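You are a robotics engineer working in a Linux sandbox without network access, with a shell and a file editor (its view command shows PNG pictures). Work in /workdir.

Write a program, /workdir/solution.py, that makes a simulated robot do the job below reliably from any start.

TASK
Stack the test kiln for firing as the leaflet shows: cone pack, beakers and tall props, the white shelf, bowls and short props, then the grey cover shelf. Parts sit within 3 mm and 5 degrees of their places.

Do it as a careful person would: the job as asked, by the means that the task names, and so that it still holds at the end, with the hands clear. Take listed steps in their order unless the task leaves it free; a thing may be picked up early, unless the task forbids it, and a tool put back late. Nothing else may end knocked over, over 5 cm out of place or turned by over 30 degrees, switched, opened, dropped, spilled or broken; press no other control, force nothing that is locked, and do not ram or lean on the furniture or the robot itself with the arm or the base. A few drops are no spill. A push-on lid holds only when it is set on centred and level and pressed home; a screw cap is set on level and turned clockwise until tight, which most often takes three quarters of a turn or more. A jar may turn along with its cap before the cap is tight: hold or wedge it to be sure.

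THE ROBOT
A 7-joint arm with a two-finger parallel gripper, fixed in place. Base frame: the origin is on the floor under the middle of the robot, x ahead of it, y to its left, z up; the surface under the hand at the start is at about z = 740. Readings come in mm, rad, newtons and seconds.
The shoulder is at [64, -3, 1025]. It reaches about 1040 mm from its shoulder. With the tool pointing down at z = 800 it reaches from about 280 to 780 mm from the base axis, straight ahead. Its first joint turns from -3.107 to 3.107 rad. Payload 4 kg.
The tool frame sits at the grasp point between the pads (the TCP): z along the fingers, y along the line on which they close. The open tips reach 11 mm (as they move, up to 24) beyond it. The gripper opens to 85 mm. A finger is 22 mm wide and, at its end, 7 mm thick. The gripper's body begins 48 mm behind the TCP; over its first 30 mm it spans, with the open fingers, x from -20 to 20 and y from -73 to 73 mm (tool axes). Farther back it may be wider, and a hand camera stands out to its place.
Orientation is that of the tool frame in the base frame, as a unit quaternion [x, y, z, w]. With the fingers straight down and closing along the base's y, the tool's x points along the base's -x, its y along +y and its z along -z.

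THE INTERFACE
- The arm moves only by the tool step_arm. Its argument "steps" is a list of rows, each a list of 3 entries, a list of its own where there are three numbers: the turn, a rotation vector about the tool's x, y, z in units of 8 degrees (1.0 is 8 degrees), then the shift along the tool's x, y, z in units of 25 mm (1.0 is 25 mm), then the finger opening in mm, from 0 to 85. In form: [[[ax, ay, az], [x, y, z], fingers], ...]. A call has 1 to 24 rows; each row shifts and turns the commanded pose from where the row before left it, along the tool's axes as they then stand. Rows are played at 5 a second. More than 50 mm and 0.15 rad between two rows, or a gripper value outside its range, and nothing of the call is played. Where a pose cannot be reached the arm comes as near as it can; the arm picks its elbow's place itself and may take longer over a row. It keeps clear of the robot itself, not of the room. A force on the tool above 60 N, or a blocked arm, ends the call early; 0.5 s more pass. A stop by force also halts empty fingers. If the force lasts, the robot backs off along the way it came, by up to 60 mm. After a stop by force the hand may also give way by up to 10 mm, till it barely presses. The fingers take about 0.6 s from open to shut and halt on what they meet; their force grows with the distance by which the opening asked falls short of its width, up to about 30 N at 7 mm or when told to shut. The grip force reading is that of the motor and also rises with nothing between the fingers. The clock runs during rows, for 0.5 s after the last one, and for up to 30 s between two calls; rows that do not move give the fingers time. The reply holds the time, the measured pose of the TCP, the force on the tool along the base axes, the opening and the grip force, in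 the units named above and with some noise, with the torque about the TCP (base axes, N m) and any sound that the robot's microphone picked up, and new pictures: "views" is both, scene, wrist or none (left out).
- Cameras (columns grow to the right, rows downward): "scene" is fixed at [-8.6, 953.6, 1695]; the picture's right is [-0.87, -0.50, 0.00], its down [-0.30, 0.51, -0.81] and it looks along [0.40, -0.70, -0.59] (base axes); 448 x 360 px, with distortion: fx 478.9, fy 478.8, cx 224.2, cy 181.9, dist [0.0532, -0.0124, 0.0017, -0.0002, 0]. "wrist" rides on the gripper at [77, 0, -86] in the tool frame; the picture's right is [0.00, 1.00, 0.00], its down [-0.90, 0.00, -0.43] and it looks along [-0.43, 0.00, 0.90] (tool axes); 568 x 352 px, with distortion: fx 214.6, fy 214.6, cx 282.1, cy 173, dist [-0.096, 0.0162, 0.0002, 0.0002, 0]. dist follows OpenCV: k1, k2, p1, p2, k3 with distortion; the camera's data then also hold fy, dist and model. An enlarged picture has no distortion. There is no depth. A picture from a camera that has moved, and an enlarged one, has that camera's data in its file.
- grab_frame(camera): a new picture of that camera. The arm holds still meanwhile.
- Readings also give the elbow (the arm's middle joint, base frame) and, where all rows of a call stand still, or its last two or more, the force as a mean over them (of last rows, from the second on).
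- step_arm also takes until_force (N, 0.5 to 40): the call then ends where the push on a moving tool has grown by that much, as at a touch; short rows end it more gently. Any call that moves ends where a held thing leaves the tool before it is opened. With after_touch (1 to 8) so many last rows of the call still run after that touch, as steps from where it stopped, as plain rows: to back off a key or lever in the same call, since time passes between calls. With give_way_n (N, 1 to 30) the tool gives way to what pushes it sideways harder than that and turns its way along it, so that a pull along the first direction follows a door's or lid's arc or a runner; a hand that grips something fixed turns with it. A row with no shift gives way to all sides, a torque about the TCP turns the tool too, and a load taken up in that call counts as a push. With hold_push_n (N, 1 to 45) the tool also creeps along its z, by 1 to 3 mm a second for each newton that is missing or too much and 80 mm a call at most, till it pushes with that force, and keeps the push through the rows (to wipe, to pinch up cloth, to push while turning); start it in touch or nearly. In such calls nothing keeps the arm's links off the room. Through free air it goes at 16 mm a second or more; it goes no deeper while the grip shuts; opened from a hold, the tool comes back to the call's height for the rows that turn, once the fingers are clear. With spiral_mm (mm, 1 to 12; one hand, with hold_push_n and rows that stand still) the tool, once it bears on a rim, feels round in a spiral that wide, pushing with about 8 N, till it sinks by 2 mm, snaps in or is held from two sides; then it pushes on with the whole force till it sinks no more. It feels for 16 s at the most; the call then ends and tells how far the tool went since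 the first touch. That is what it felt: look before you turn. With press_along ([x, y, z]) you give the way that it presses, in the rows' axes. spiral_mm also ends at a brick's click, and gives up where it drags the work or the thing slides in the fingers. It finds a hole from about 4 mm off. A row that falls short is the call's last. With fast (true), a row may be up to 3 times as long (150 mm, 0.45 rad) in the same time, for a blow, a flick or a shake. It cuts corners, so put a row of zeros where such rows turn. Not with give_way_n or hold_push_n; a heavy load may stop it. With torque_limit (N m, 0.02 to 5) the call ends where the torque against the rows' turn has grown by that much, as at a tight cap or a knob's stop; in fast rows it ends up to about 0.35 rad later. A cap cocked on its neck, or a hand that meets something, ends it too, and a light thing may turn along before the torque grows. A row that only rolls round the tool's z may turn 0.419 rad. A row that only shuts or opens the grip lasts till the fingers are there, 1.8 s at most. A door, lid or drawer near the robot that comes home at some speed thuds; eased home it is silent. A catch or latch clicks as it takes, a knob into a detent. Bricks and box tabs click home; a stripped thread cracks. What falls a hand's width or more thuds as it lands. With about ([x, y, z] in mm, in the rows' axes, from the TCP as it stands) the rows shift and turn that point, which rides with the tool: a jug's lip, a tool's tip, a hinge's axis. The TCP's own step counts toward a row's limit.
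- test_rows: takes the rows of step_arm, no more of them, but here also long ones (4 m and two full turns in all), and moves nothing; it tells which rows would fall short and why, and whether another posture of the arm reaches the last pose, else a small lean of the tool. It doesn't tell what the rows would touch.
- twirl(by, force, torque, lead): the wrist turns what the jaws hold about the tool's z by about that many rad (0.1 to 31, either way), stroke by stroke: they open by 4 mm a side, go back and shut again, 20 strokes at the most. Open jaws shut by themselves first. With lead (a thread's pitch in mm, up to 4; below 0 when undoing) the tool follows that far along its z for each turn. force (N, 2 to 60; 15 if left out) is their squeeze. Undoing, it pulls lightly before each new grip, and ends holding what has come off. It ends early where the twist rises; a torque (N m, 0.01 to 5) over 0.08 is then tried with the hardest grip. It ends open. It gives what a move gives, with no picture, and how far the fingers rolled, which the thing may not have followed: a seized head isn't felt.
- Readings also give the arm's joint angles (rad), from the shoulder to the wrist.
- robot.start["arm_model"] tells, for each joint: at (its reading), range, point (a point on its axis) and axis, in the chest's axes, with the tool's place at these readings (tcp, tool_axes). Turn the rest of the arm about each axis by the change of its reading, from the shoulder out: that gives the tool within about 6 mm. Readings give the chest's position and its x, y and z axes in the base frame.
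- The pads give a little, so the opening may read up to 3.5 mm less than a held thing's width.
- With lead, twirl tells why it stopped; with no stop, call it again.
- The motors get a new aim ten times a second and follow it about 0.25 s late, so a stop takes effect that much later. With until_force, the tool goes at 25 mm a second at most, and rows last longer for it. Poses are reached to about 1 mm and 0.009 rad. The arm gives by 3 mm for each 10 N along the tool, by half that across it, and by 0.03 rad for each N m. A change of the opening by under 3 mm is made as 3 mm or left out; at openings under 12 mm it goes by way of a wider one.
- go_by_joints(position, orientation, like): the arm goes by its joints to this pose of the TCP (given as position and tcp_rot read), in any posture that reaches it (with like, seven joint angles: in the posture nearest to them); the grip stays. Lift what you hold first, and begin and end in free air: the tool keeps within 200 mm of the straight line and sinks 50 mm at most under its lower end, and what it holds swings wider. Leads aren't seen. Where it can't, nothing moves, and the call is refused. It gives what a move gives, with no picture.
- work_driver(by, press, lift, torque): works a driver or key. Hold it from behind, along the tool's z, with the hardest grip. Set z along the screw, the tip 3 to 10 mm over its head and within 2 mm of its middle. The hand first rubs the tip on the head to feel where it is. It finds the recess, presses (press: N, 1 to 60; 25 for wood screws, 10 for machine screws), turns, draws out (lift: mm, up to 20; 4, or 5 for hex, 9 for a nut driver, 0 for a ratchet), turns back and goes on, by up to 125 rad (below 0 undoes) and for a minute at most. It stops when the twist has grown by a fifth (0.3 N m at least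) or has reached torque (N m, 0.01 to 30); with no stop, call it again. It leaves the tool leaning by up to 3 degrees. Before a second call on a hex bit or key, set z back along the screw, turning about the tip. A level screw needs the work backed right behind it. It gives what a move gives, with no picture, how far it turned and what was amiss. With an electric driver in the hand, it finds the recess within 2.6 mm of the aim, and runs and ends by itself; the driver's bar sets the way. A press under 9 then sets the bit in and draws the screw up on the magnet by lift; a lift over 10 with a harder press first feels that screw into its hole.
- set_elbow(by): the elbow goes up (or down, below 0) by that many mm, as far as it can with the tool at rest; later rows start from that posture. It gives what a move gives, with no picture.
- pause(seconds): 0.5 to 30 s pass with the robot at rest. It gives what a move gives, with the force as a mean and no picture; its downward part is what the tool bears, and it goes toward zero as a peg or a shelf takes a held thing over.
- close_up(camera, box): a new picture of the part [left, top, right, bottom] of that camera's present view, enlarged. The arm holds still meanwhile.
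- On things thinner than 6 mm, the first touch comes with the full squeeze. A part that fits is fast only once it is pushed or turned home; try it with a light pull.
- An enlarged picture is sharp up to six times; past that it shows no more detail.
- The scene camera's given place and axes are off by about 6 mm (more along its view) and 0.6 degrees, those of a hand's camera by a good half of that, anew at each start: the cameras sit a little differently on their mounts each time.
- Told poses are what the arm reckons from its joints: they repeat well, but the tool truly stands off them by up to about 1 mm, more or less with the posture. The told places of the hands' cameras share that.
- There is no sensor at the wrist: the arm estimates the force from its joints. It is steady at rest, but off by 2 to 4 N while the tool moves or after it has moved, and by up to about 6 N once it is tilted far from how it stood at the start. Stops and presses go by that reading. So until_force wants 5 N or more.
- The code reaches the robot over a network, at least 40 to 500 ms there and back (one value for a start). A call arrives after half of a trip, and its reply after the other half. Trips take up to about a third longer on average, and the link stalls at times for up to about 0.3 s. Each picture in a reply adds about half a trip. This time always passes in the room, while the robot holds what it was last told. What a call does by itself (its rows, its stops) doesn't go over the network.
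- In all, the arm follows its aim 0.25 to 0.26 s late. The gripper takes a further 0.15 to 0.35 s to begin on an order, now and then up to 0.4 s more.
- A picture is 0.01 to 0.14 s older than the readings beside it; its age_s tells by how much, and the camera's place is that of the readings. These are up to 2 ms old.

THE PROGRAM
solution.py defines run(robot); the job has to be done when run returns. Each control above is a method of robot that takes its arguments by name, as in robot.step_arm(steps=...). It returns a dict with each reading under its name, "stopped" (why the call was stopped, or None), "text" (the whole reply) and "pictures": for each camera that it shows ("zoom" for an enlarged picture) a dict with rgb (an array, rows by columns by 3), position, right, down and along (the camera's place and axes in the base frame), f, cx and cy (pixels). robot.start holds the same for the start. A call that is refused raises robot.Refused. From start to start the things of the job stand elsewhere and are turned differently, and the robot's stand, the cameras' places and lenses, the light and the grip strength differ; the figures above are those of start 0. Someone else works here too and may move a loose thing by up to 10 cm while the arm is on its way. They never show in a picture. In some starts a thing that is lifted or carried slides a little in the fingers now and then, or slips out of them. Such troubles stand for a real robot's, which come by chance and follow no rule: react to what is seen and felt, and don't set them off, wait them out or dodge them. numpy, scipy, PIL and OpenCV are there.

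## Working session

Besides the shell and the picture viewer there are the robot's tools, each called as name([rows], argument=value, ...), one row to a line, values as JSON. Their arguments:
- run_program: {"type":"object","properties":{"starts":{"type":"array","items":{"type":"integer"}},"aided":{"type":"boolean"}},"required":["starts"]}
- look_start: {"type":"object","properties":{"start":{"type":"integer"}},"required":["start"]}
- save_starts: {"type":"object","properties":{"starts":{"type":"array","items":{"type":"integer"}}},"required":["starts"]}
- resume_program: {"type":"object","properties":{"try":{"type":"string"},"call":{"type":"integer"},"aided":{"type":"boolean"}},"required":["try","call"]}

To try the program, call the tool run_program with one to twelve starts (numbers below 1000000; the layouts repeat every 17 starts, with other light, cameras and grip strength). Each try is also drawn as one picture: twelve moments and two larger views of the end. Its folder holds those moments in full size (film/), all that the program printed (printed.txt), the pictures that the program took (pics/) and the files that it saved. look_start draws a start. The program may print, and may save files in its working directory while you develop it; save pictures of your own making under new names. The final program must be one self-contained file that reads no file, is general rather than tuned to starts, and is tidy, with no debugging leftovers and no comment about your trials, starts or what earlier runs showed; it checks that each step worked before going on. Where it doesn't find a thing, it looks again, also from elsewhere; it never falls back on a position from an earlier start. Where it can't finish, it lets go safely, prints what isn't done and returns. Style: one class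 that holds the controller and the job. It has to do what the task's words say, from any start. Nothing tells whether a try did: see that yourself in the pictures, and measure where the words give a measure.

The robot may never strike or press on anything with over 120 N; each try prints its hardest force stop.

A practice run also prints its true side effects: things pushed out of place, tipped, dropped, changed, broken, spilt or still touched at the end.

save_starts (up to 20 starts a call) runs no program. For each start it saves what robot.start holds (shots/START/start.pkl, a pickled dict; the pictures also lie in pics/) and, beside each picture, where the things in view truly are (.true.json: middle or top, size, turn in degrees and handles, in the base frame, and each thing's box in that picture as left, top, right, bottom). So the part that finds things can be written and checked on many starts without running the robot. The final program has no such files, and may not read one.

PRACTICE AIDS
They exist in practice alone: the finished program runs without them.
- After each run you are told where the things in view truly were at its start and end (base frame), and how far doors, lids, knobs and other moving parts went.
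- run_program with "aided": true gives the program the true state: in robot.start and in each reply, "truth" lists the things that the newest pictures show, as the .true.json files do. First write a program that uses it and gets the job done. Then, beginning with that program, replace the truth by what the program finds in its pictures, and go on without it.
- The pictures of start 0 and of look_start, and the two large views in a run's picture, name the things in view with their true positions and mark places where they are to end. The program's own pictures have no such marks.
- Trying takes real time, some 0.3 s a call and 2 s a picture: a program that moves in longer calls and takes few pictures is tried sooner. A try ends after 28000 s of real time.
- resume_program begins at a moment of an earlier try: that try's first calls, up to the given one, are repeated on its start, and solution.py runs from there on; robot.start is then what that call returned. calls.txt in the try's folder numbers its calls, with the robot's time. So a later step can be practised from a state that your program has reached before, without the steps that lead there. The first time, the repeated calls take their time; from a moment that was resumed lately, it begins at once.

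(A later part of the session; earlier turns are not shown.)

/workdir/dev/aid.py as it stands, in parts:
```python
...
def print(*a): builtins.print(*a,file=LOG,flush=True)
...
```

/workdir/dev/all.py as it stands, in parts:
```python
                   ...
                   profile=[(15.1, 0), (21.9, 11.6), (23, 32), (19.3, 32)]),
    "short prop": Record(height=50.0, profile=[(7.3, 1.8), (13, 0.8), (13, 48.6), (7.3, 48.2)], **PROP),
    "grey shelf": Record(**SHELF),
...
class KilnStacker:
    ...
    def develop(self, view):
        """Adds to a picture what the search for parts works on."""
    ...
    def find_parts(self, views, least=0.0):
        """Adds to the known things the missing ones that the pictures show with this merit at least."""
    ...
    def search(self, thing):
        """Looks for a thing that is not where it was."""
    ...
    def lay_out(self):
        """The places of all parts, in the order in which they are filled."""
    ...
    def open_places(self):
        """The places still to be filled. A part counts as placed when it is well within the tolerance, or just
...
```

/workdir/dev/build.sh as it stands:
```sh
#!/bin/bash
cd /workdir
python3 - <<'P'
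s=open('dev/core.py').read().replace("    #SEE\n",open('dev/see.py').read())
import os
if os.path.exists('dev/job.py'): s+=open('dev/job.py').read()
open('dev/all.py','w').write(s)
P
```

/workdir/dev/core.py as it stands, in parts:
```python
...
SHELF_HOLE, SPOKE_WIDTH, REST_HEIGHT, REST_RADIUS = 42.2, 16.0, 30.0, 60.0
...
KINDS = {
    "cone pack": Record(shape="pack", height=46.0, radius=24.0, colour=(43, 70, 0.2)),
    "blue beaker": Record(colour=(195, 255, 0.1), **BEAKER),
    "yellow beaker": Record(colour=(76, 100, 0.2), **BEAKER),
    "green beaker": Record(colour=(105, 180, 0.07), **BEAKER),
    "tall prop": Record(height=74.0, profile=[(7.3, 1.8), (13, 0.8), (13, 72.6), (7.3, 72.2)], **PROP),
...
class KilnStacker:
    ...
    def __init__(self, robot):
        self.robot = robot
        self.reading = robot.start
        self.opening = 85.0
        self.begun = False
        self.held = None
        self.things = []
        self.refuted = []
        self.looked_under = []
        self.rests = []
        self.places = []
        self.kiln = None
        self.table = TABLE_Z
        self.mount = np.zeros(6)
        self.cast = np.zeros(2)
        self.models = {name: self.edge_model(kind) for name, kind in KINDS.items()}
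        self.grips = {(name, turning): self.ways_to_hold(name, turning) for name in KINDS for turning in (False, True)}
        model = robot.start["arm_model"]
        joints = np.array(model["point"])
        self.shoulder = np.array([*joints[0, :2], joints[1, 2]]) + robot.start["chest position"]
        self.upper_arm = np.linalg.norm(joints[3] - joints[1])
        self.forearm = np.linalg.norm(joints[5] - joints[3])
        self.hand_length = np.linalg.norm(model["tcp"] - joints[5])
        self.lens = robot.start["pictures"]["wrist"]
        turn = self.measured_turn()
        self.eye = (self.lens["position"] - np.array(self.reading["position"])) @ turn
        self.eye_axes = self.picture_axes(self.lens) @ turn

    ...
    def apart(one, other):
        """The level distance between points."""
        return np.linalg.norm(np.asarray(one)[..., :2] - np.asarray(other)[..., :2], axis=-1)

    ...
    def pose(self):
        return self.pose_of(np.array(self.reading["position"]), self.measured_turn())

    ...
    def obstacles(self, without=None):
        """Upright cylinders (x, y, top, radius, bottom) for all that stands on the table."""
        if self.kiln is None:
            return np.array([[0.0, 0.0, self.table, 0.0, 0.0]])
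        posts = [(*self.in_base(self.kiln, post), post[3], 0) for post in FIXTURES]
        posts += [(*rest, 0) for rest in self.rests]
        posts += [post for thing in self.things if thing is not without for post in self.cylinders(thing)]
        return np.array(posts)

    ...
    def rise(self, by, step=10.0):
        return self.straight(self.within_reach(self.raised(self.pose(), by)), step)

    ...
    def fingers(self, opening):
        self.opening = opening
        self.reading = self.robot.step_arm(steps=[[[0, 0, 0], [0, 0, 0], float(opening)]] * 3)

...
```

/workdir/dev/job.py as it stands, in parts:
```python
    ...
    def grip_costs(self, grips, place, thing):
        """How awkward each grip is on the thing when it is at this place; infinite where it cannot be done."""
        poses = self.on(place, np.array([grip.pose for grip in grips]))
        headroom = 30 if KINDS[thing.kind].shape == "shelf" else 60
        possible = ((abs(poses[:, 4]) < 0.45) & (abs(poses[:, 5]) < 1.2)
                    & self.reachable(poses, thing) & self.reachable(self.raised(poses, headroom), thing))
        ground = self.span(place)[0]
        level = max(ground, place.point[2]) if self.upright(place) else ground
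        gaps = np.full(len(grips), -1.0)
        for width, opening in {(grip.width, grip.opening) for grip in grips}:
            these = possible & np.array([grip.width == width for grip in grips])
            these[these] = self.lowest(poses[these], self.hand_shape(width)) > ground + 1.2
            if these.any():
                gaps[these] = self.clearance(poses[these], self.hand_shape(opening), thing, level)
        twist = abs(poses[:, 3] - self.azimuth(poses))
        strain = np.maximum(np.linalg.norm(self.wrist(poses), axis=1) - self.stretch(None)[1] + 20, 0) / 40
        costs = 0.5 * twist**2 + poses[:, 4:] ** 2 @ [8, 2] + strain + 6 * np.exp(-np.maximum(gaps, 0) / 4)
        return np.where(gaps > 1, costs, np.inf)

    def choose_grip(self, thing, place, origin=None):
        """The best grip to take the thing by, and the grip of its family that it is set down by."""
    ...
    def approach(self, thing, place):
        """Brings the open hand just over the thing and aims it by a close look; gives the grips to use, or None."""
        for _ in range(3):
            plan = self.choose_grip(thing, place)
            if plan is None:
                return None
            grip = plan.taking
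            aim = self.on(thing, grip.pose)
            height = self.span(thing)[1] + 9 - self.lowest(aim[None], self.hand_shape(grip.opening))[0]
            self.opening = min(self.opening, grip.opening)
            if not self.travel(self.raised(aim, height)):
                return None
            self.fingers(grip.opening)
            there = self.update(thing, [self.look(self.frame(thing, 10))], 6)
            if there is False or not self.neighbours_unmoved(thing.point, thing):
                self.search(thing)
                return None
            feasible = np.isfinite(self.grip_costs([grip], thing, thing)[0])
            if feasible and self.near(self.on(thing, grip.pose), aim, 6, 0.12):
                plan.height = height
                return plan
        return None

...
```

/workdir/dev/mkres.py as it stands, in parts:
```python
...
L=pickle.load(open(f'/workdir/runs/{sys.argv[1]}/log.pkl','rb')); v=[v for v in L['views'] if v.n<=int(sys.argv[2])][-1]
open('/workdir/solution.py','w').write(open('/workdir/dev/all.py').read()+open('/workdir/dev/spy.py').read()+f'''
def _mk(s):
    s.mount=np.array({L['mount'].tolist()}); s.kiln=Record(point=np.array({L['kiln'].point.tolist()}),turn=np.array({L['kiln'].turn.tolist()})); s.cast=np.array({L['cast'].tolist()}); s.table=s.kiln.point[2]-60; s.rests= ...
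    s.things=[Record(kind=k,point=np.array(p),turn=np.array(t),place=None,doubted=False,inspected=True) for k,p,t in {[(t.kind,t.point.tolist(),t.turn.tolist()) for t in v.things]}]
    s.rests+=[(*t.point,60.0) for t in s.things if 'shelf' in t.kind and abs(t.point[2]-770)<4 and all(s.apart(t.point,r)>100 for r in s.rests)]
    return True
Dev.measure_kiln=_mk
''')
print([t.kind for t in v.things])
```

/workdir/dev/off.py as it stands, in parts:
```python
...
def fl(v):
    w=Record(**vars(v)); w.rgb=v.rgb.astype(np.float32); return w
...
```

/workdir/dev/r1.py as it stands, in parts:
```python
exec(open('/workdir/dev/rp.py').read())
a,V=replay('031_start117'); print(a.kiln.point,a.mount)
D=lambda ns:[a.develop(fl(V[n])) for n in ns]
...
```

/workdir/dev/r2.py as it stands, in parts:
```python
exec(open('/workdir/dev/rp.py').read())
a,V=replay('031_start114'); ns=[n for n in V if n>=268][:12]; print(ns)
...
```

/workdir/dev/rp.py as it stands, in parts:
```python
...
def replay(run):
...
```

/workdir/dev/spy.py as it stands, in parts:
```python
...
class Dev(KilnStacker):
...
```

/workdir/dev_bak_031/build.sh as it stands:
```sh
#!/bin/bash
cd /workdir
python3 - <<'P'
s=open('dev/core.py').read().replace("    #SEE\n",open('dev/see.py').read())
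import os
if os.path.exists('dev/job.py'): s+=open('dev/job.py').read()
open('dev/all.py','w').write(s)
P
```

run_program(starts=[5,22,39,56,73,90,7,117,114,2,0,40], aided=true)

```text
start 5: the program ran to its end; ended at 3349 s after 2115 calls; force stops 0; side effects: none; picture: runs/037_start5/film.png
truly, at the start (base frame, mm): tall kiln prop middle [550.0, -136.0, 777.0], turned 180.0 degrees; tall kiln prop middle [679.0, 110.0, 777.0], turned 173.0 degrees; tall kiln prop middle [537.0, 102.0, 777.0], turned -40.0 degrees; short kiln prop middle [574.0, -522.0, 765.0], turned 104.0 degrees; short kiln prop middle [836.0, -341.0, 765.0], turned -22.0 degrees; short kiln prop middle [532.0, -679.0, 765.0], turned -142.0 degrees; white kiln shelf middle [765.0, -15.0, 774.0], turned -90.0 degrees; grey cover shelf middle [765.0, -545.0, 771.0], turned -90.0 degrees; blue beaker middle [418.0, -28.0, 769.0], turned 106.0 degrees; small pink bowl middle [520.0, -460.0, 756.0], turned -4.0 degrees; green beaker middle [623.0, 19.0, 769.0], turned -126.0 degrees; small pink bowl middle [477.0, -204.0, 756.0], turned 34.0 degrees; yellow beaker middle [541.0, -57.0, 769.0], turned -85.0 degrees; small pink bowl middle [349.0, -337.0, 756.0], turned 101.0 degrees; cone pack middle [353.0, -477.0, 763.0], turned 109.0 degrees
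truly, at the end (base frame, mm): tall kiln prop middle [550.0, -136.0, 777.0], turned 180.0 degrees; tall kiln prop middle [679.0, 110.0, 777.0], turned 173.0 degrees; tall kiln prop middle [537.0, 102.0, 777.0], turned -40.0 degrees; short kiln prop middle [574.0, -522.0, 765.0], turned 104.0 degrees; short kiln prop middle [836.0, -341.0, 765.0], turned -22.0 degrees; short kiln prop middle [532.0, -679.0, 765.0], turned -142.0 degrees; white kiln shelf middle [764.0, -11.0, 777.0], turned -90.0 degrees; grey cover shelf middle [766.0, -548.0, 771.0], turned -90.0 degrees; blue beaker middle [418.0, -28.0, 769.0], turned 106.0 degrees; small pink bowl middle [520.0, -460.0, 756.0], turned -4.0 degrees; green beaker middle [623.0, 19.0, 769.0], turned -126.0 degrees; small pink bowl middle [477.0, -204.0, 756.0], turned 34.0 degrees; yellow beaker middle [541.0, -57.0, 769.0], turned -85.0 degrees; small pink bowl middle [349.0, -337.0, 756.0], turned 101.0 degrees; cone pack middle [353.0, -477.0, 763.0], turned 109.0 degrees; shelf rest middle [771.0, -532.0, 755.0], turned -100.0 degrees
wait white shelf lean 5 n 172 EVENT shut  w=18.4
prompt grey shelf lean 35 n 300

start 22: the program ran to its end; ended at 1379 s after 1006 calls; force stops 2, the hardest at 60 N; side effects: none; picture: runs/037_start22/film.png
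truly, at the start (base frame, mm): tall kiln prop middle [550.0, -136.0, 777.0], turned 180.0 degrees; tall kiln prop middle [679.0, 110.0, 777.0], turned 173.0 degrees; tall kiln prop middle [537.0, 102.0, 777.0], turned -40.0 degrees; short kiln prop middle [574.0, -522.0, 765.0], turned 104.0 degrees; short kiln prop middle [836.0, -341.0, 765.0], turned -22.0 degrees; short kiln prop middle [532.0, -679.0, 765.0], turned -142.0 degrees; white kiln shelf middle [765.0, -15.0, 774.0], turned -90.0 degrees; grey cover shelf middle [765.0, -545.0, 771.0], turned -90.0 degrees; blue beaker middle [418.0, -28.0, 769.0], turned 106.0 degrees; small pink bowl middle [520.0, -460.0, 756.0], turned -4.0 degrees; green beaker middle [623.0, 19.0, 769.0], turned -126.0 degrees; small pink bowl middle [477.0, -204.0, 756.0], turned 34.0 degrees; yellow beaker middle [541.0, -57.0, 769.0], turned -85.0 degrees; small pink bowl middle [349.0, -337.0, 756.0], turned 101.0 degrees; cone pack middle [353.0, -477.0, 763.0], turned 109.0 degrees
truly, at the end (base frame, mm): tall kiln prop middle [550.0, -136.0, 777.0], turned 180.0 degrees; tall kiln prop middle [537.0, 102.0, 777.0], turned -40.0 degrees; short kiln prop middle [574.0, -522.0, 765.0], turned 104.0 degrees; short kiln prop middle [836.0, -341.0, 765.0], turned -22.0 degrees; short kiln prop middle [532.0, -679.0, 765.0], turned -142.0 degrees; white kiln shelf middle [760.0, -15.0, 774.0], turned -88.0 degrees; grey cover shelf middle [768.0, -545.0, 771.0], turned -88.0 degrees; blue beaker middle [418.0, -28.0, 769.0], turned 106.0 degrees; small pink bowl middle [520.0, -460.0, 756.0], turned -4.0 degrees; green beaker middle [623.0, 19.0, 769.0], turned -126.0 degrees; small pink bowl middle [477.0, -204.0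, 756.0], turned 34.0 degrees; yellow beaker middle [541.0, -57.0, 769.0], turned -85.0 degrees; small pink bowl middle [349.0, -337.0, 756.0], turned 101.0 degrees; cone pack middle [353.0, -477.0, 763.0], turned 109.0 degrees; shelf rest middle [749.0, -550.0, 755.0], turned -89.0 degrees; kiln hood middle [900.0, -820.0, 865.0], turned -90.0 degrees
prompt white shelf lean 5 n 243 EVENT lift in row 2: the force on the tool passed its limit at 60 N w=15.7
wait grey shelf lean 35 n 1 EVENT shut in row 2: the force on the tool passed its limit at 60 N w=16.0

start 39: the program ran to its end; ended at 1405 s after 1008 calls; force stops 2, the hardest at 67 N; side effects: none; picture: runs/037_start39/film.png
truly, at the start (base frame, mm): tall kiln prop middle [550.0, -136.0, 777.0], turned 180.0 degrees; tall kiln prop middle [679.0, 110.0, 777.0], turned 173.0 degrees; tall kiln prop middle [537.0, 102.0, 777.0], turned -40.0 degrees; short kiln prop middle [574.0, -522.0, 765.0], turned 104.0 degrees; short kiln prop middle [836.0, -341.0, 765.0], turned -22.0 degrees; short kiln prop middle [532.0, -679.0, 765.0], turned -142.0 degrees; white kiln shelf middle [765.0, -15.0, 774.0], turned -90.0 degrees; grey cover shelf middle [765.0, -545.0, 771.0], turned -90.0 degrees; blue beaker middle [418.0, -28.0, 769.0], turned 106.0 degrees; small pink bowl middle [520.0, -460.0, 756.0], turned -4.0 degrees; green beaker middle [623.0, 19.0, 769.0], turned -126.0 degrees; small pink bowl middle [477.0, -204.0, 756.0], turned 34.0 degrees; yellow beaker middle [541.0, -57.0, 769.0], turned -85.0 degrees; small pink bowl middle [349.0, -337.0, 756.0], turned 101.0 degrees; cone pack middle [353.0, -477.0, 763.0], turned 109.0 degrees; shelf rest middle [765.0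, -15.0, 755.0], turned -90.0 degrees
truly, at the end (base frame, mm): tall kiln prop middle [550.0, -136.0, 777.0], turned 180.0 degrees; tall kiln prop middle [679.0, 110.0, 777.0], turned 173.0 degrees; tall kiln prop middle [537.0, 102.0, 777.0], turned -40.0 degrees; short kiln prop middle [574.0, -522.0, 765.0], turned 104.0 degrees; short kiln prop middle [836.0, -341.0, 765.0], turned -22.0 degrees; short kiln prop middle [532.0, -679.0, 765.0], turned -142.0 degrees; white kiln shelf middle [761.0, -14.0, 773.0], turned -92.0 degrees; grey cover shelf middle [769.0, -541.0, 772.0], turned -89.0 degrees; blue beaker middle [418.0, -28.0, 769.0], turned 106.0 degrees; small pink bowl middle [520.0, -460.0, 756.0], turned -4.0 degrees; green beaker middle [623.0, 19.0, 769.0], turned -126.0 degrees; small pink bowl middle [477.0, -204.0, 756.0], turned 34.0 degrees; yellow beaker middle [541.0, -57.0, 769.0], turned -85.0 degrees; small pink bowl middle [349.0, -337.0, 756.0], turned 101.0 degrees; shelf rest middle [803.0, -530.0, 755.0], turned -64.0 degrees; kiln hood middle [900.0, -820.0, 865.0], turned -90.0 degrees
prompt white shelf lean 5 n 201 EVENT lift in row 2: the force on the tool passed its limit at 67 N w=15.1
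wait grey shelf lean 35 n 35 EVENT shut in row 2: the force on the tool passed its limit at 60 N w=15.9

start 56: the program ran to its end; ended at 2337 s after 1664 calls; force stops 0; side effects: none; picture: runs/037_start56/film.png
truly, at the start (base frame, mm): tall kiln prop middle [550.0, -136.0, 777.0], turned 180.0 degrees; tall kiln prop middle [679.0, 110.0, 777.0], turned 173.0 degrees; tall kiln prop middle [537.0, 102.0, 777.0], turned -40.0 degrees; short kiln prop middle [574.0, -522.0, 765.0], turned 104.0 degrees; short kiln prop middle [836.0, -341.0, 765.0], turned -22.0 degrees; short kiln prop middle [532.0, -679.0, 765.0], turned -142.0 degrees; white kiln shelf middle [765.0, -15.0, 774.0], turned -90.0 degrees; grey cover shelf middle [765.0, -545.0, 771.0], turned -90.0 degrees; blue beaker middle [418.0, -28.0, 769.0], turned 106.0 degrees; small pink bowl middle [520.0, -460.0, 756.0], turned -4.0 degrees; green beaker middle [623.0, 19.0, 769.0], turned -126.0 degrees; small pink bowl middle [477.0, -204.0, 756.0], turned 34.0 degrees; yellow beaker middle [541.0, -57.0, 769.0], turned -85.0 degrees; small pink bowl middle [349.0, -337.0, 756.0], turned 101.0 degrees; cone pack middle [353.0, -477.0, 763.0], turned 109.0 degrees
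truly, at the end (base frame, mm): tall kiln prop middle [550.0, -136.0, 777.0], turned 180.0 degrees; tall kiln prop middle [679.0, 110.0, 777.0], turned 173.0 degrees; tall kiln prop middle [537.0, 102.0, 777.0], turned -40.0 degrees; short kiln prop middle [574.0, -522.0, 765.0], turned 104.0 degrees; short kiln prop middle [532.0, -679.0, 765.0], turned -142.0 degrees; white kiln shelf middle [766.0, -15.0, 774.0], turned -90.0 degrees; grey cover shelf middle [773.0, -553.0, 771.0], turned -89.0 degrees; blue beaker middle [418.0, -28.0, 769.0], turned 106.0 degrees; small pink bowl middle [520.0, -460.0, 756.0], turned -4.0 degrees; green beaker middle [623.0, 19.0, 769.0], turned -126.0 degrees; small pink bowl middle [477.0, -204.0, 756.0], turned 34.0 degrees; yellow beaker middle [541.0, -57.0, 769.0], turned -85.0 degrees; small pink bowl middle [349.0, -337.0, 756.0], turned 101.0 degrees; shelf rest middle [765.0, -547.0, 755.0], turned -90.0 degrees; kiln hood middle [900.0, -820.0, 865.0], turned -90.0 degrees; leaflet middle [974.0, -246.0, 873.0], turned -89.0 degrees
wait white shelf lean 5 n 300 
prompt grey shelf lean 35 n 30 drift [ 8. -8.  0.]

start 73: the program ran to its end; ended at 2640 s after 1582 calls; force stops 0; side effects: none; picture: runs/037_start73/film.png
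truly, at the start (base frame, mm): tall kiln prop middle [550.0, -136.0, 777.0], turned 180.0 degrees; tall kiln prop middle [679.0, 110.0, 777.0], turned 173.0 degrees; tall kiln prop middle [537.0, 102.0, 777.0], turned -40.0 degrees; short kiln prop middle [574.0, -522.0, 765.0], turned 104.0 degrees; short kiln prop middle [836.0, -341.0, 765.0], turned -22.0 degrees; short kiln prop middle [532.0, -679.0, 765.0], turned -142.0 degrees; white kiln shelf middle [765.0, -15.0, 774.0], turned -90.0 degrees; grey cover shelf middle [765.0, -545.0, 771.0], turned -90.0 degrees; blue beaker middle [418.0, -28.0, 769.0], turned 106.0 degrees; small pink bowl middle [520.0, -460.0, 756.0], turned -4.0 degrees; green beaker middle [623.0, 19.0, 769.0], turned -126.0 degrees; small pink bowl middle [477.0, -204.0, 756.0], turned 34.0 degrees; yellow beaker middle [541.0, -57.0, 769.0], turned -85.0 degrees; small pink bowl middle [349.0, -337.0, 756.0], turned 101.0 degrees; cone pack middle [353.0, -477.0, 763.0], turned 109.0 degrees
truly, at the end (base frame, mm): tall kiln prop middle [550.0, -136.0, 777.0], turned 180.0 degrees; tall kiln prop middle [679.0, 110.0, 777.0], turned 173.0 degrees; tall kiln prop middle [537.0, 102.0, 777.0], turned -40.0 degrees; short kiln prop middle [574.0, -522.0, 765.0], turned 104.0 degrees; short kiln prop middle [836.0, -341.0, 765.0], turned -22.0 degrees; short kiln prop middle [532.0, -679.0, 765.0], turned -142.0 degrees; white kiln shelf middle [764.0, -15.0, 774.0], turned -90.0 degrees; grey cover shelf middle [772.0, -553.0, 771.0], turned -90.0 degrees; blue beaker middle [418.0, -28.0, 769.0], turned 106.0 degrees; small pink bowl middle [520.0, -460.0, 756.0], turned -4.0 degrees; green beaker middle [623.0, 19.0, 769.0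], turned -126.0 degrees; small pink bowl middle [477.0, -204.0, 756.0], turned 34.0 degrees; yellow beaker middle [541.0, -57.0, 769.0], turned -85.0 degrees; small pink bowl middle [349.0, -337.0, 756.0], turned 101.0 degrees; shelf rest middle [765.0, -546.0, 755.0], turned -90.0 degrees; kiln hood middle [900.0, -820.0, 865.0], turned -90.0 degrees
wait white shelf lean 5 n 300 
prompt grey shelf lean 35 n 10 drift [ 7. -8.  0.]

start 90: the program ran to its end; ended at 3086 s after 2023 calls; force stops 1, the hardest at 60 N; side effects: none; picture: runs/037_start90/film.png
truly, at the start (base frame, mm): tall kiln prop middle [550.0, -136.0, 777.0], turned 180.0 degrees; tall kiln prop middle [679.0, 110.0, 777.0], turned 173.0 degrees; tall kiln prop middle [537.0, 102.0, 777.0], turned -40.0 degrees; short kiln prop middle [574.0, -522.0, 765.0], turned 104.0 degrees; short kiln prop middle [836.0, -341.0, 765.0], turned -22.0 degrees; short kiln prop middle [532.0, -679.0, 765.0], turned -142.0 degrees; white kiln shelf middle [765.0, -15.0, 774.0], turned -90.0 degrees; grey cover shelf middle [765.0, -545.0, 771.0], turned -90.0 degrees; blue beaker middle [418.0, -28.0, 769.0], turned 106.0 degrees; small pink bowl middle [520.0, -460.0, 756.0], turned -4.0 degrees; green beaker middle [623.0, 19.0, 769.0], turned -126.0 degrees; small pink bowl middle [477.0, -204.0, 756.0], turned 34.0 degrees; yellow beaker middle [541.0, -57.0, 769.0], turned -85.0 degrees; small pink bowl middle [349.0, -337.0, 756.0], turned 101.0 degrees; cone pack middle [353.0, -477.0, 763.0], turned 109.0 degrees
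truly, at the end (base frame, mm): tall kiln prop middle [550.0, -136.0, 777.0], turned 180.0 degrees; tall kiln prop middle [537.0, 102.0, 777.0], turned -40.0 degrees; short kiln prop middle [574.0, -522.0, 765.0], turned 104.0 degrees; short kiln prop middle [836.0, -341.0, 765.0], turned -22.0 degrees; short kiln prop middle [532.0, -679.0, 765.0], turned -142.0 degrees; white kiln shelf middle [767.0, -15.0, 774.0], turned -89.0 degrees; grey cover shelf middle [764.0, -547.0, 771.0], turned -89.0 degrees; blue beaker middle [418.0, -28.0, 769.0], turned 106.0 degrees; small pink bowl middle [520.0, -460.0, 756.0], turned -4.0 degrees; green beaker middle [623.0, 19.0, 769.0], turned -126.0 degrees; small pink bowl middle [477.0, -204.0, 756.0], turned 34.0 degrees; yellow beaker middle [541.0, -57.0, 769.0], turned -85.0 degrees; small pink bowl middle [349.0, -337.0, 756.0], turned 101.0 degrees; cone pack middle [353.0, -477.0, 763.0], turned 109.0 degrees; shelf rest middle [758.0, -550.0, 755.0], turned -88.0 degrees; kiln hood middle [900.0, -820.0, 865.0], turned -90.0 degrees
prompt white shelf lean 5 n 300 
wait grey shelf lean 35 n 154 EVENT shut in row 3: the force on the tool passed its limit at 60 N w=16.1

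start 7: the program ran to its end; ended at 3391 s after 2567 calls; force stops 0; side effects: none; picture: runs/037_start7/film.png
truly, at the start (base frame, mm): tall kiln prop middle [624.0, -8.0, 777.0], turned 59.0 degrees; tall kiln prop middle [578.0, 49.0, 777.0], turned 129.0 degrees; tall kiln prop middle [809.0, -202.0, 777.0], turned 174.0 degrees; short kiln prop middle [506.0, -471.0, 765.0], turned -117.0 degrees; short kiln prop middle [674.0, -625.0, 765.0], turned -36.0 degrees; short kiln prop middle [504.0, -579.0, 765.0], turned -23.0 degrees; white kiln shelf middle [765.0, 85.0, 774.0], turned -90.0 degrees; grey cover shelf middle [734.0, -456.0, 771.0], turned -98.0 degrees; blue beaker middle [450.0, 48.0, 769.0], turned -28.0 degrees; small pink bowl middle [436.0, -175.0, 756.0], turned 166.0 degrees; green beaker middle [522.0, -24.0, 769.0], turned -169.0 degrees; small pink bowl middle [525.0, -345.0, 756.0], turned -7.0 degrees; yellow beaker middle [426.0, 163.0, 769.0], turned 12.0 degrees; small pink bowl middle [440.0, -449.0, 756.0], turned -114.0 degrees; cone pack middle [601.0, -322.0, 763.0], turned 179.0 degrees; shelf rest middle [765.0, 85.0, 755.0], turned -90.0 degrees
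truly, at the end (base frame, mm): tall kiln prop middle [624.0, -8.0, 777.0], turned 59.0 degrees; tall kiln prop middle [578.0, 49.0, 777.0], turned 129.0 degrees; tall kiln prop middle [809.0, -202.0, 777.0], turned 174.0 degrees; short kiln prop middle [506.0, -471.0, 765.0], turned -117.0 degrees; short kiln prop middle [674.0, -625.0, 765.0], turned -36.0 degrees; short kiln prop middle [504.0, -579.0, 765.0], turned -23.0 degrees; white kiln shelf middle [768.0, 85.0, 774.0], turned -91.0 degrees; grey cover shelf middle [735.0, -455.0, 768.0], turned -94.0 degrees; blue beaker middle [450.0, 48.0, 769.0], turned -28.0 degrees; small pink bowl middle [436.0, -175.0, 756.0], turned 166.0 degrees; green beaker middle [522.0, -24.0, 769.0], turned -169.0 degrees; small pink bowl middle [525.0, -345.0, 756.0], turned -7.0 degrees; yellow beaker middle [426.0, 163.0, 769.0], turned 12.0 degrees; small pink bowl middle [440.0, -449.0, 756.0], turned -114.0 degrees; shelf rest middle [763.0, -393.0, 755.0], turned -92.0 degrees; kiln hood middle [900.0, -720.0, 865.0], turned -90.0 degrees
prompt white shelf lean 5 n 300 
wait grey shelf lean 22 n 260 EVENT sunk [ 0.  1. -2.]

start 117: the program ran to its end; ended at 1878 s after 1260 calls; force stops 2, the hardest at 137 N; side effects: none; picture: runs/037_start117/film.png
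truly, at the start (base frame, mm): tall kiln prop middle [463.0, 215.0, 777.0], turned 2.0 degrees; tall kiln prop middle [412.0, -100.0, 777.0], turned -61.0 degrees; tall kiln prop middle [333.0, 27.0, 777.0], turned 148.0 degrees; short kiln prop middle [584.0, -338.0, 765.0], turned 102.0 degrees; short kiln prop middle [592.0, -393.0, 765.0], turned -160.0 degrees; short kiln prop middle [570.0, -488.0, 765.0], turned 44.0 degrees; white kiln shelf middle [765.0, 85.0, 774.0], turned -90.0 degrees; grey cover shelf middle [758.0, -396.0, 771.0], turned -95.0 degrees; blue beaker middle [599.0, 4.0, 769.0], turned -31.0 degrees; small pink bowl middle [794.0, -140.0, 756.0], turned -2.0 degrees; green beaker middle [561.0, 105.0, 769.0], turned -44.0 degrees; small pink bowl middle [461.0, -248.0, 756.0], turned -47.0 degrees; yellow beaker middle [643.0, 265.0, 769.0], turned -68.0 degrees; small pink bowl middle [618.0, -581.0, 756.0], turned -163.0 degrees; cone pack middle [337.0, -429.0, 763.0], turned 173.0 degrees
truly, at the end (base frame, mm): tall kiln prop middle [463.0, 215.0, 777.0], turned 2.0 degrees; tall kiln prop middle [412.0, -100.0, 777.0], turned -61.0 degrees; tall kiln prop middle [333.0, 27.0, 777.0], turned 148.0 degrees; short kiln prop middle [584.0, -338.0, 765.0], turned 102.0 degrees; short kiln prop middle [592.0, -393.0, 765.0], turned -160.0 degrees; short kiln prop middle [570.0, -488.0, 765.0], turned 44.0 degrees; white kiln shelf middle [762.0, 86.0, 773.0], turned -89.0 degrees; grey cover shelf middle [758.0, -397.0, 772.0], turned -95.0 degrees; blue beaker middle [599.0, 4.0, 769.0], turned -31.0 degrees; small pink bowl middle [794.0, -140.0, 756.0], turned -2.0 degrees; green beaker middle [561.0, 105.0, 769.0], turned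 -44.0 degrees; small pink bowl middle [461.0, -248.0, 756.0], turned -47.0 degrees; yellow beaker middle [643.0, 265.0, 769.0], turned -68.0 degrees; small pink bowl middle [618.0, -581.0, 756.0], turned -163.0 degrees; cone pack middle [337.0, -429.0, 763.0], turned 173.0 degrees; shelf rest middle [768.0, -440.0, 755.0], turned -136.0 degrees
prompt white shelf lean 5 n 14 EVENT lift in row 2: the force on the tool passed its limit at 60 N w=15.6
wait grey shelf lean 20 n 235 EVENT shut in row 2: the force on the tool passed its limit at 137  w=15.6

start 114: the program ran to its end; ended at 2152 s after 1692 calls; force stops 0; side effects: none; picture: runs/037_start114/film.png
truly, at the start (base frame, mm): tall kiln prop middle [459.0, -88.0, 777.0], turned 136.0 degrees; tall kiln prop middle [513.0, 156.0, 777.0], turned 95.0 degrees; tall kiln prop middle [519.0, 329.0, 777.0], turned 83.0 degrees; short kiln prop middle [793.0, 33.0, 765.0], turned 10.0 degrees; short kiln prop middle [619.0, -272.0, 765.0], turned -27.0 degrees; short kiln prop middle [526.0, -226.0, 765.0], turned -30.0 degrees; white kiln shelf middle [757.0, 315.0, 774.0], turned -89.0 degrees; grey cover shelf middle [765.0, -245.0, 771.0], turned -90.0 degrees; blue beaker middle [394.0, -85.0, 769.0], turned -134.0 degrees; small pink bowl middle [619.0, -450.0, 756.0], turned -82.0 degrees; green beaker middle [437.0, 155.0, 769.0], turned 5.0 degrees; small pink bowl middle [580.0, -155.0, 756.0], turned -143.0 degrees; yellow beaker middle [471.0, 43.0, 769.0], turned -40.0 degrees; small pink bowl middle [405.0, -293.0, 756.0], turned 170.0 degrees; cone pack middle [595.0, -323.0, 763.0], turned -173.0 degrees
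truly, at the end (base frame, mm): tall kiln prop middle [459.0, -88.0, 777.0], turned 136.0 degrees; tall kiln prop middle [513.0, 156.0, 777.0], turned 95.0 degrees; tall kiln prop middle [519.0, 329.0, 777.0], turned 83.0 degrees; short kiln prop middle [793.0, 33.0, 765.0], turned 10.0 degrees; short kiln prop middle [619.0, -272.0, 765.0], turned -27.0 degrees; short kiln prop middle [526.0, -226.0, 765.0], turned -30.0 degrees; white kiln shelf middle [756.0, 317.0, 774.0], turned -89.0 degrees; grey cover shelf middle [770.0, -251.0, 759.0], turned -94.0 degrees; blue beaker middle [394.0, -85.0, 769.0], turned -134.0 degrees; small pink bowl middle [619.0, -450.0, 756.0], turned -82.0 degrees; green beaker middle [437.0, 155.0, 769.0], turned 5.0 degrees; small pink bowl middle [580.0, -155.0, 756.0], turned -143.0 degrees; yellow beaker middle [471.0, 43.0, 769.0], turned -40.0 degrees; small pink bowl middle [405.0, -293.0, 756.0], turned 170.0 degrees; cone pack middle [595.0, -323.0, 763.0], turned -173.0 degrees; shelf rest middle [785.0, -125.0, 757.0], turned -163.0 degrees
prompt white shelf lean 18 n 291 EVENT lift  w=13.3
wait grey shelf lean 12 n 97 EVENT shut  w=0.0

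start 2: the program ran to its end; ended at 2278 s after 1649 calls; force stops 0; side effects: none; picture: runs/037_start2/film.png
truly, at the start (base frame, mm): tall kiln prop middle [410.0, 295.0, 777.0], turned 157.0 degrees; tall kiln prop middle [496.0, 389.0, 777.0], turned 127.0 degrees; tall kiln prop middle [604.0, 366.0, 777.0], turned 179.0 degrees; short kiln prop middle [521.0, -34.0, 765.0], turned 110.0 degrees; short kiln prop middle [629.0, -165.0, 765.0], turned 142.0 degrees; short kiln prop middle [632.0, -304.0, 765.0], turned 162.0 degrees; white kiln shelf middle [756.0, 390.0, 774.0], turned -89.0 degrees; grey cover shelf middle [765.0, -145.0, 771.0], turned -90.0 degrees; blue beaker middle [485.0, 275.0, 769.0], turned 139.0 degrees; small pink bowl middle [805.0, 36.0, 756.0], turned -106.0 degrees; green beaker middle [598.0, 269.0, 769.0], turned -25.0 degrees; small pink bowl middle [466.0, 186.0, 756.0], turned 29.0 degrees; yellow beaker middle [363.0, 470.0, 769.0], turned 163.0 degrees; small pink bowl middle [588.0, -235.0, 756.0], turned -150.0 degrees; cone pack middle [359.0, -113.0, 763.0], turned -81.0 degrees
truly, at the end (base frame, mm): tall kiln prop middle [410.0, 295.0, 777.0], turned 157.0 degrees; tall kiln prop middle [496.0, 389.0, 777.0], turned 127.0 degrees; tall kiln prop middle [604.0, 366.0, 777.0], turned 179.0 degrees; short kiln prop middle [521.0, -34.0, 765.0], turned 110.0 degrees; short kiln prop middle [629.0, -165.0, 765.0], turned 142.0 degrees; short kiln prop middle [632.0, -304.0, 765.0], turned 162.0 degrees; white kiln shelf middle [757.0, 394.0, 774.0], turned -89.0 degrees; grey cover shelf middle [765.0, -143.0, 773.0], turned -89.0 degrees; blue beaker middle [485.0, 275.0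, 769.0], turned 139.0 degrees; small pink bowl middle [805.0, 36.0, 756.0], turned -106.0 degrees; green beaker middle [598.0, 269.0, 769.0], turned -25.0 degrees; small pink bowl middle [466.0, 186.0, 756.0], turned 29.0 degrees; yellow beaker middle [363.0, 470.0, 769.0], turned 163.0 degrees; small pink bowl middle [588.0, -235.0, 756.0], turned -150.0 degrees; cone pack middle [359.0, -113.0, 763.0], turned -81.0 degrees; shelf rest middle [775.0, -174.0, 755.0], turned -54.0 degrees
prompt white shelf lean 17 n 300 
wait grey shelf lean 7 n 80 EVENT sunk [0. 1. 2.]

start 0: the program ran to its end; ended at 1127 s after 868 calls; force stops 0; side effects: none; picture: runs/037_start0/film.png
truly, at the start (base frame, mm): tall kiln prop middle [477.0, 63.0, 777.0], turned -116.0 degrees; tall kiln prop middle [389.0, 96.0, 777.0], turned 32.0 degrees; tall kiln prop middle [556.0, 294.0, 777.0], turned 29.0 degrees; short kiln prop middle [460.0, -246.0, 765.0], turned 52.0 degrees; short kiln prop middle [565.0, -323.0, 765.0], turned 157.0 degrees; short kiln prop middle [795.0, -144.0, 765.0], turned -11.0 degrees; white kiln shelf middle [761.0, 224.0, 774.0], turned -95.0 degrees; grey cover shelf middle [765.0, -345.0, 771.0], turned -90.0 degrees; blue beaker middle [380.0, 188.0, 769.0], turned -5.0 degrees; small pink bowl middle [534.0, -239.0, 756.0], turned 86.0 degrees; green beaker middle [436.0, -103.0, 769.0], turned 58.0 degrees; small pink bowl middle [417.0, -435.0, 756.0], turned 83.0 degrees; yellow beaker middle [618.0, 171.0, 769.0], turned 167.0 degrees; small pink bowl middle [535.0, -467.0, 756.0], turned -162.0 degrees; cone pack middle [381.0, -277.0, 763.0], turned 100.0 degrees
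truly, at the end (base frame, mm): tall kiln prop middle [477.0, 63.0, 777.0], turned -116.0 degrees; tall kiln prop middle [389.0, 96.0, 777.0], turned 32.0 degrees; tall kiln prop middle [556.0, 294.0, 777.0], turned 29.0 degrees; short kiln prop middle [460.0, -246.0, 765.0], turned 52.0 degrees; short kiln prop middle [565.0, -323.0, 765.0], turned 157.0 degrees; short kiln prop middle [795.0, -144.0, 765.0], turned -11.0 degrees; white kiln shelf middle [764.0, 224.0, 776.0], turned -95.0 degrees; grey cover shelf middle [765.0, -341.0, 764.0], turned -89.0 degrees; blue beaker middle [380.0, 188.0, 769.0], turned -5.0 degrees; small pink bowl middle [534.0, -239.0, 756.0], turned 86.0 degrees; green beaker middle [436.0, -103.0, 769.0], turned 58.0 degrees; small pink bowl middle [417.0, -435.0, 756.0], turned 83.0 degrees; yellow beaker middle [618.0, 171.0, 769.0], turned 167.0 degrees; small pink bowl middle [535.0, -467.0, 756.0], turned -162.0 degrees; cone pack middle [381.0, -277.0, 763.0], turned 100.0 degrees; shelf rest middle [823.0, -268.0, 755.0], turned -21.0 degrees
wait white shelf lean 10 n 120 EVENT sunk [3. 0. 2.]
prompt grey shelf lean 15 n 60 EVENT sunk [ 0.  4. -7.]

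start 40: the program ran to its end; ended at 3012 s after 2057 calls; force stops 0; side effects: none; picture: runs/037_start40/film.png
truly, at the start (base frame, mm): tall kiln prop middle [824.0, 202.0, 777.0], turned -91.0 degrees; tall kiln prop middle [843.0, 136.0, 777.0], turned 107.0 degrees; tall kiln prop middle [639.0, 295.0, 777.0], turned -86.0 degrees; short kiln prop middle [455.0, -76.0, 765.0], turned -113.0 degrees; short kiln prop middle [669.0, -349.0, 765.0], turned -164.0 degrees; short kiln prop middle [507.0, -83.0, 765.0], turned 145.0 degrees; white kiln shelf middle [765.0, 335.0, 774.0], turned -90.0 degrees; grey cover shelf middle [722.0, -175.0, 771.0], turned -106.0 degrees; blue beaker middle [593.0, 377.0, 769.0], turned -175.0 degrees; small pink bowl middle [346.0, 15.0, 756.0], turned -20.0 degrees; green beaker middle [464.0, 99.0, 769.0], turned 87.0 degrees; small pink bowl middle [523.0, -391.0, 756.0], turned 49.0 degrees; yellow beaker middle [449.0, 253.0, 769.0], turned 8.0 degrees; small pink bowl middle [476.0, -152.0, 756.0], turned -4.0 degrees; cone pack middle [567.0, -231.0, 763.0], turned 29.0 degrees
truly, at the end (base frame, mm): tall kiln prop middle [824.0, 202.0, 777.0], turned -91.0 degrees; tall kiln prop middle [843.0, 136.0, 777.0], turned 107.0 degrees; tall kiln prop middle [639.0, 295.0, 777.0], turned -86.0 degrees; short kiln prop middle [455.0, -76.0, 765.0], turned -113.0 degrees; short kiln prop middle [669.0, -349.0, 765.0], turned -164.0 degrees; short kiln prop middle [507.0, -83.0, 765.0], turned 145.0 degrees; white kiln shelf middle [768.0, 338.0, 776.0], turned -90.0 degrees; grey cover shelf middle [723.0, -175.0, 771.0], turned -106.0 degrees; blue beaker middle [593.0, 377.0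, 769.0], turned -175.0 degrees; small pink bowl middle [346.0, 15.0, 756.0], turned -20.0 degrees; green beaker middle [464.0, 99.0, 769.0], turned 87.0 degrees; small pink bowl middle [523.0, -391.0, 756.0], turned 49.0 degrees; yellow beaker middle [449.0, 253.0, 769.0], turned 8.0 degrees; small pink bowl middle [476.0, -152.0, 756.0], turned -4.0 degrees; cone pack middle [567.0, -231.0, 763.0], turned 29.0 degrees; shelf rest middle [717.0, -170.0, 755.0], turned -103.0 degrees
wait white shelf lean 15 n 160 EVENT sunk [3. 3. 2.]
prompt grey shelf lean 2 n 300
```

```bash
cd /workdir; cat > dev/r3.py <<'E'
exec(open('/workdir/dev/rp.py').read())
a,V=replay('031_start117')
D=lambda ns:[a.develop(fl(V[n])) for n in ns]
a.find_parts(D([20,22,24,26,28,30])); rests=[tuple(map(float,r)) for r in a.rests]
T=[t for t in a.things if t.kind in('short prop','bowl','grey shelf','white shelf')]
for t in T:
    if t.kind=='bowl' and t.point[0]>750: t.point=np.array([482,-425,t.point[2]])
T+=[Record(kind=p.kind,point=p.point,turn=p.turn) for p in a.places[:7]]
open('/workdir/solution.py','w').write(open('/workdir/dev/all.py').read()+open('/workdir/dev/spy.py').read()+f'''
def _mk(s):
    s.mount=np.array({a.mount.tolist()}); s.kiln=Record(point=np.array({a.kiln.point.tolist()}),turn=np.array({a.kiln.turn.tolist()})); s.cast=np.array({a.cast.tolist()}); s.table=s.kiln.point[2]-60; s.rests={rests}; s.begun=True
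    s.things=[Record(kind=k,point=np.array(p),turn=np.array(t),place=None,doubted=False,inspected=True) for k,p,t in {[(t.kind,t.point.tolist(),t.turn.tolist()) for t in T]}]
    s.lay_out(); s.open_places(); s.lay_out=lambda:None
    s.search(next(t for t in s.things if t.kind=='white shelf'))
    return True
Dev.measure_kiln=_mk
''')
print([t.kind for t in T],rests)
E
python3 dev/r3.py; python3 -m py_compile solution.py
```

```text
['white shelf', 'grey shelf', 'short prop', 'short prop', 'short prop', 'bowl', 'bowl', 'bowl', 'cone pack', 'blue beaker', 'yellow beaker', 'green beaker', 'tall prop', 'tall prop', 'tall prop'] [(765.5051216577256, 84.58693673963847, 769.9718883426849, 60.0), (758.139362125146, -395.99575339898087, 769.9718883426849, 60.0)]
```

resume_program(try="031_start117", call=176)

```text
start 117: the program ran to its end; ended at 372 s after 25 calls; force stops 1, the hardest at 68 N; side effects: none; picture: runs/038_start117/film.png
truly, at the start (base frame, mm): tall kiln prop middle [463.0, 215.0, 777.0], turned 2.0 degrees; tall kiln prop middle [412.0, -100.0, 777.0], turned -61.0 degrees; tall kiln prop middle [333.0, 27.0, 777.0], turned 148.0 degrees; short kiln prop middle [584.0, -338.0, 765.0], turned 102.0 degrees; short kiln prop middle [592.0, -393.0, 765.0], turned -160.0 degrees; short kiln prop middle [570.0, -488.0, 765.0], turned 44.0 degrees; white kiln shelf middle [765.0, 85.0, 774.0], turned -90.0 degrees; grey cover shelf middle [758.0, -396.0, 771.0], turned -95.0 degrees; blue beaker middle [599.0, 4.0, 769.0], turned -31.0 degrees; small pink bowl middle [794.0, -140.0, 756.0], turned -2.0 degrees; green beaker middle [561.0, 105.0, 769.0], turned -44.0 degrees; small pink bowl middle [461.0, -248.0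, 756.0], turned -47.0 degrees; yellow beaker middle [643.0, 265.0, 769.0], turned -68.0 degrees; small pink bowl middle [618.0, -581.0, 756.0], turned -163.0 degrees; cone pack middle [337.0, -429.0, 763.0], turned 173.0 degrees
truly, at the end (base frame, mm): tall kiln prop middle [602.0, -245.0, 837.0], turned -58.0 degrees; tall kiln prop middle [716.0, -179.0, 837.0], turned -51.0 degrees; tall kiln prop middle [602.0, -114.0, 837.0], turned 117.0 degrees; short kiln prop middle [584.0, -338.0, 765.0], turned 102.0 degrees; short kiln prop middle [592.0, -393.0, 765.0], turned -160.0 degrees; short kiln prop middle [570.0, -488.0, 765.0], turned 44.0 degrees; white kiln shelf middle [763.0, 83.0, 773.0], turned -93.0 degrees; grey cover shelf middle [758.0, -396.0, 771.0], turned -95.0 degrees; blue beaker middle [575.0, -180.0, 829.0], turned -30.0 degrees; small pink bowl middle [482.0, -425.0, 756.0], turned -32.0 degrees; green beaker middle [672.0, -235.0, 829.0], turned -74.0 degrees; small pink bowl middle [461.0, -248.0, 756.0], turned -47.0 degrees; yellow beaker middle [672.0, -124.0, 829.0], turned -78.0 degrees; small pink bowl middle [618.0, -581.0, 756.0], turned -163.0 degrees; cone pack middle [640.0, -180.0, 823.0], turned -90.0 degrees
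Looking again for the white shelf.
Not finished: the hand finds no way to take the white shelf. Not in place: white shelf, bowl, bowl, bowl, short prop, short prop, short prop, grey shelf.
```

```bash
cd /workdir; cut -c1-220 runs/038_start117/log.txt; cat dev/off.py | head -30
```

```text
  7 update search cone pack like 0.55/0.6 moved [-1.6 -2.5  0. ] turned [ 0.  0. -5.] 
  7 update search yellow beaker like 0.80/1.4 moved [0.1 0.1 0. ] turned [0. 0. 0.] 
  7 update search green beaker like 0.72/1.5 moved [-0.3  0.3  0. ] turned [0. 0. 0.] 
  7 update search tall prop like 0.93/1.7 moved [-0.7  0.3  0. ] turned [0. 0. 0.] 
  7 update search tall prop like 0.90/0.8 moved [-0.3 -0.4  0. ] turned [0. 0. 0.] 
  7 update search tall prop like 0.87/0.4 moved [-0.2  0.4  0. ] turned [0. 0. 0.] 
  7 update search grey shelf like 0.90/1.1 moved [0.1 0.8 0. ] turned [ 0.   0.  -0.1] 
  7 update search short prop like 0.92/0.6 moved [0.2 0.  0. ] turned [0. 0. 0.] 
  7 update search short prop like 0.71/0.2 moved [-0.4  0.   0. ] turned [0. 0. 0.] 
  7 update search bowl like 0.89/1.0 moved [1.1 0.1 0. ] turned [0. 0. 0.] 
  7 admit False grey shelf [ 758.3 -395.1  770. ] tilt 0 yaw 114 like 0.93/0.9
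  7 admit True white shelf [765.5  82.1 768.8] tilt 16 yaw -1 like 0.96/1.8
  7 admit False white shelf [765.7  82.7 770. ] tilt 0 yaw -4 like 0.76/2.0
  11 update inspect cone pack like 0.92/2.0 moved [ 0.2 -0.2  0. ] turned [ 0.   0.  -0.3] 
  15 update inspect white shelf like 0.96/1.7 moved [-0.3 -0.  -0.4] turned [-0.2 -0.8  0.1] 
  22 update check_stack cone pack like 0.76/2.6 moved [-0.2  0.2  0. ] turned [ 0.   0.  -0.3] 
  22 update check_stack blue beaker like 0.83/2.9 moved [-0.8 -0.   0. ] turned [0. 0. 0.] 
  22 update check_stack yellow beaker like 0.85/2.9 moved [0.  0.9 0. ] turned [0. 0. 0.] 
  22 update check_stack green beaker like 0.84/3.0 moved [-0.3  0.4  0. ] turned [0. 0. 0.] 
  22 update check_stack tall prop like 0.92/2.6 moved [-0.2  1.1  0. ] turned [0. 0. 0.] 
  22 update check_stack tall prop like 0.90/2.6 moved [-0.3  0.1  0. ] turned [0. 0. 0.] 
  22 update check_stack tall prop like 0.92/2.6 moved [0.2 1.  0. ] turned [0. 0. 0.] 
   POSTURE 24 go_by_joints [-0.408, 0.37, 0.171, 0.969, -0.066, 1.805, 0.052]
real 40 cpu 13 kiln [ 640.9 -179.7  800. ]
import sys,glob,pickle,time
sys.path.insert(0,'/workdir'); sys.path.insert(0,'/workdir/dev')
from sheet import sheet
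exec(open('/workdir/dev/all.py').read())
np.set_printoptions(precision=2,suppress=True,linewidth=200)
NAMES={'tall kiln prop':'tall prop','short kiln prop':'short prop','white kiln shelf':'white shelf','grey cover shelf':'grey shelf','small pink bowl':'bowl'}
RUNS=['006','007']+['012_start%d/'%k for k in (1,2,3,7,13,16)]
def load(run):
    L=pickle.load(open(glob.glob(f'/workdir/runs/{run}'+('' if run.endswith('/') else '*/')+'log.pkl')[0],'rb'))
    a=KilnStacker(Record(start=L['start'])); a.mount=L['mount']; a.kiln=L['kiln']; a.table=a.kiln.point[2]-60
    v=fl(L['views'][0]); P=np.vstack([a.circle(r,-60,a.kiln.point)[0] for r in (170,200,230)])[None]; px=a.project(v,P); ok=a.sample(a.unhidden(v),px)[0]>.9
    a.cast=np.median(a.chroma(a.sample(v.rgb,px)[0][ok]),0)
    a.cast=L.get('cast',a.cast)
    return a,L['views']
def fl(v):
    w=Record(**vars(v)); w.rgb=v.rgb.astype(np.float32); return w
def truth(a,v):
    out=[]
    for t in v.truth:
        n=NAMES.get(t['name'],t['name'])
        if n in KINDS: out.append(Record(kind=n,point=np.array([*t['centre'][:2],t['foot_top_z'][0]+7*('shelf' in n)]),turn=a.spin((t['yaw']+90*('shelf' in n))*DEG),tilt=t['tilt'],done=False))
    return out

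def draw(a,v,things,scale=1.5,col=(0,255,0),im=None):
    if im is None: im=cv2.resize(v.rgb[...,::-1].astype(np.uint8),None,fx=scale,fy=scale,interpolation=cv2.INTER_CUBIC)
    for t in things:
        e=a.contour(t,v,a.obstacles(getattr(t,'orig',t))); px=a.project(v,e.points); c=a.sample(a.unhidden(v),px[None])[0]
        for p,w,k in zip(px,e.weight,c):
            if w>0 and k>.5: cv2.circle(im,tuple(np.rint(((p+.5)*scale-.5)*8).astype(int)),6,col,-1,cv2.LINE_AA,3)
    return im
```

```bash
cd /workdir; python3 - <<'E'
def edit(p,pairs):
    s=open(p).read()
    for a,b in pairs:
        assert s.count(a)==1,a
        s=s.replace(a,b)
    open(p,'w').write(s)
edit('dev/core.py',[('''        """Upright cylinders (x, y, top, radius, bottom) for all that stands on the table."""
''','''        """Upright cylinders (x, y, top, radius, bottom) for all that stands on the table, but for this thing and,
        if it is a shelf, the hollow rest under it."""
'''),
('''        posts += [(*rest, 0) for rest in self.rests]
''','''        shelf = without is not None and KINDS[without.kind].shape == "shelf"
        posts += [(*rest, 0) for rest in self.rests if not shelf or self.apart(without.point, rest) > REST_RADIUS]
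'''),
('''        self.refuted = []
''','''        self.refuted = []
        self.failed_grips = []
''')])
edit('dev/job.py',[('''        costs = 0.5 * twist**2 + poses[:, 4:] ** 2 @ [8, 2] + strain + 6 * np.exp(-np.maximum(gaps, 0) / 4)
''','''        costs = 0.5 * twist**2 + poses[:, 4:] ** 2 @ [8, 2] + strain + 6 * np.exp(-np.maximum(gaps, 0) / 4)
        for failed in self.failed_grips:
            costs += (self.apart(poses, failed) < 12) & (abs(poses[:, 3] - failed[3]) < 0.4)
'''),
('''            self.fingers(grip.opening)
        self.rise(plan.height + 10)
''','''            self.fingers(grip.opening)
        self.failed_grips.append(self.pose())
        self.rise(plan.height + 10)
''')])
E
dev/build.sh; python3 dev/r3.py; python3 -m py_compile solution.py
```

```text
['white shelf', 'grey shelf', 'short prop', 'short prop', 'short prop', 'bowl', 'bowl', 'bowl', 'cone pack', 'blue beaker', 'yellow beaker', 'green beaker', 'tall prop', 'tall prop', 'tall prop'] [(765.5051216577256, 84.58693673963847, 769.9718883426849, 60.0), (758.139362125146, -395.99575339898087, 769.9718883426849, 60.0)]
```

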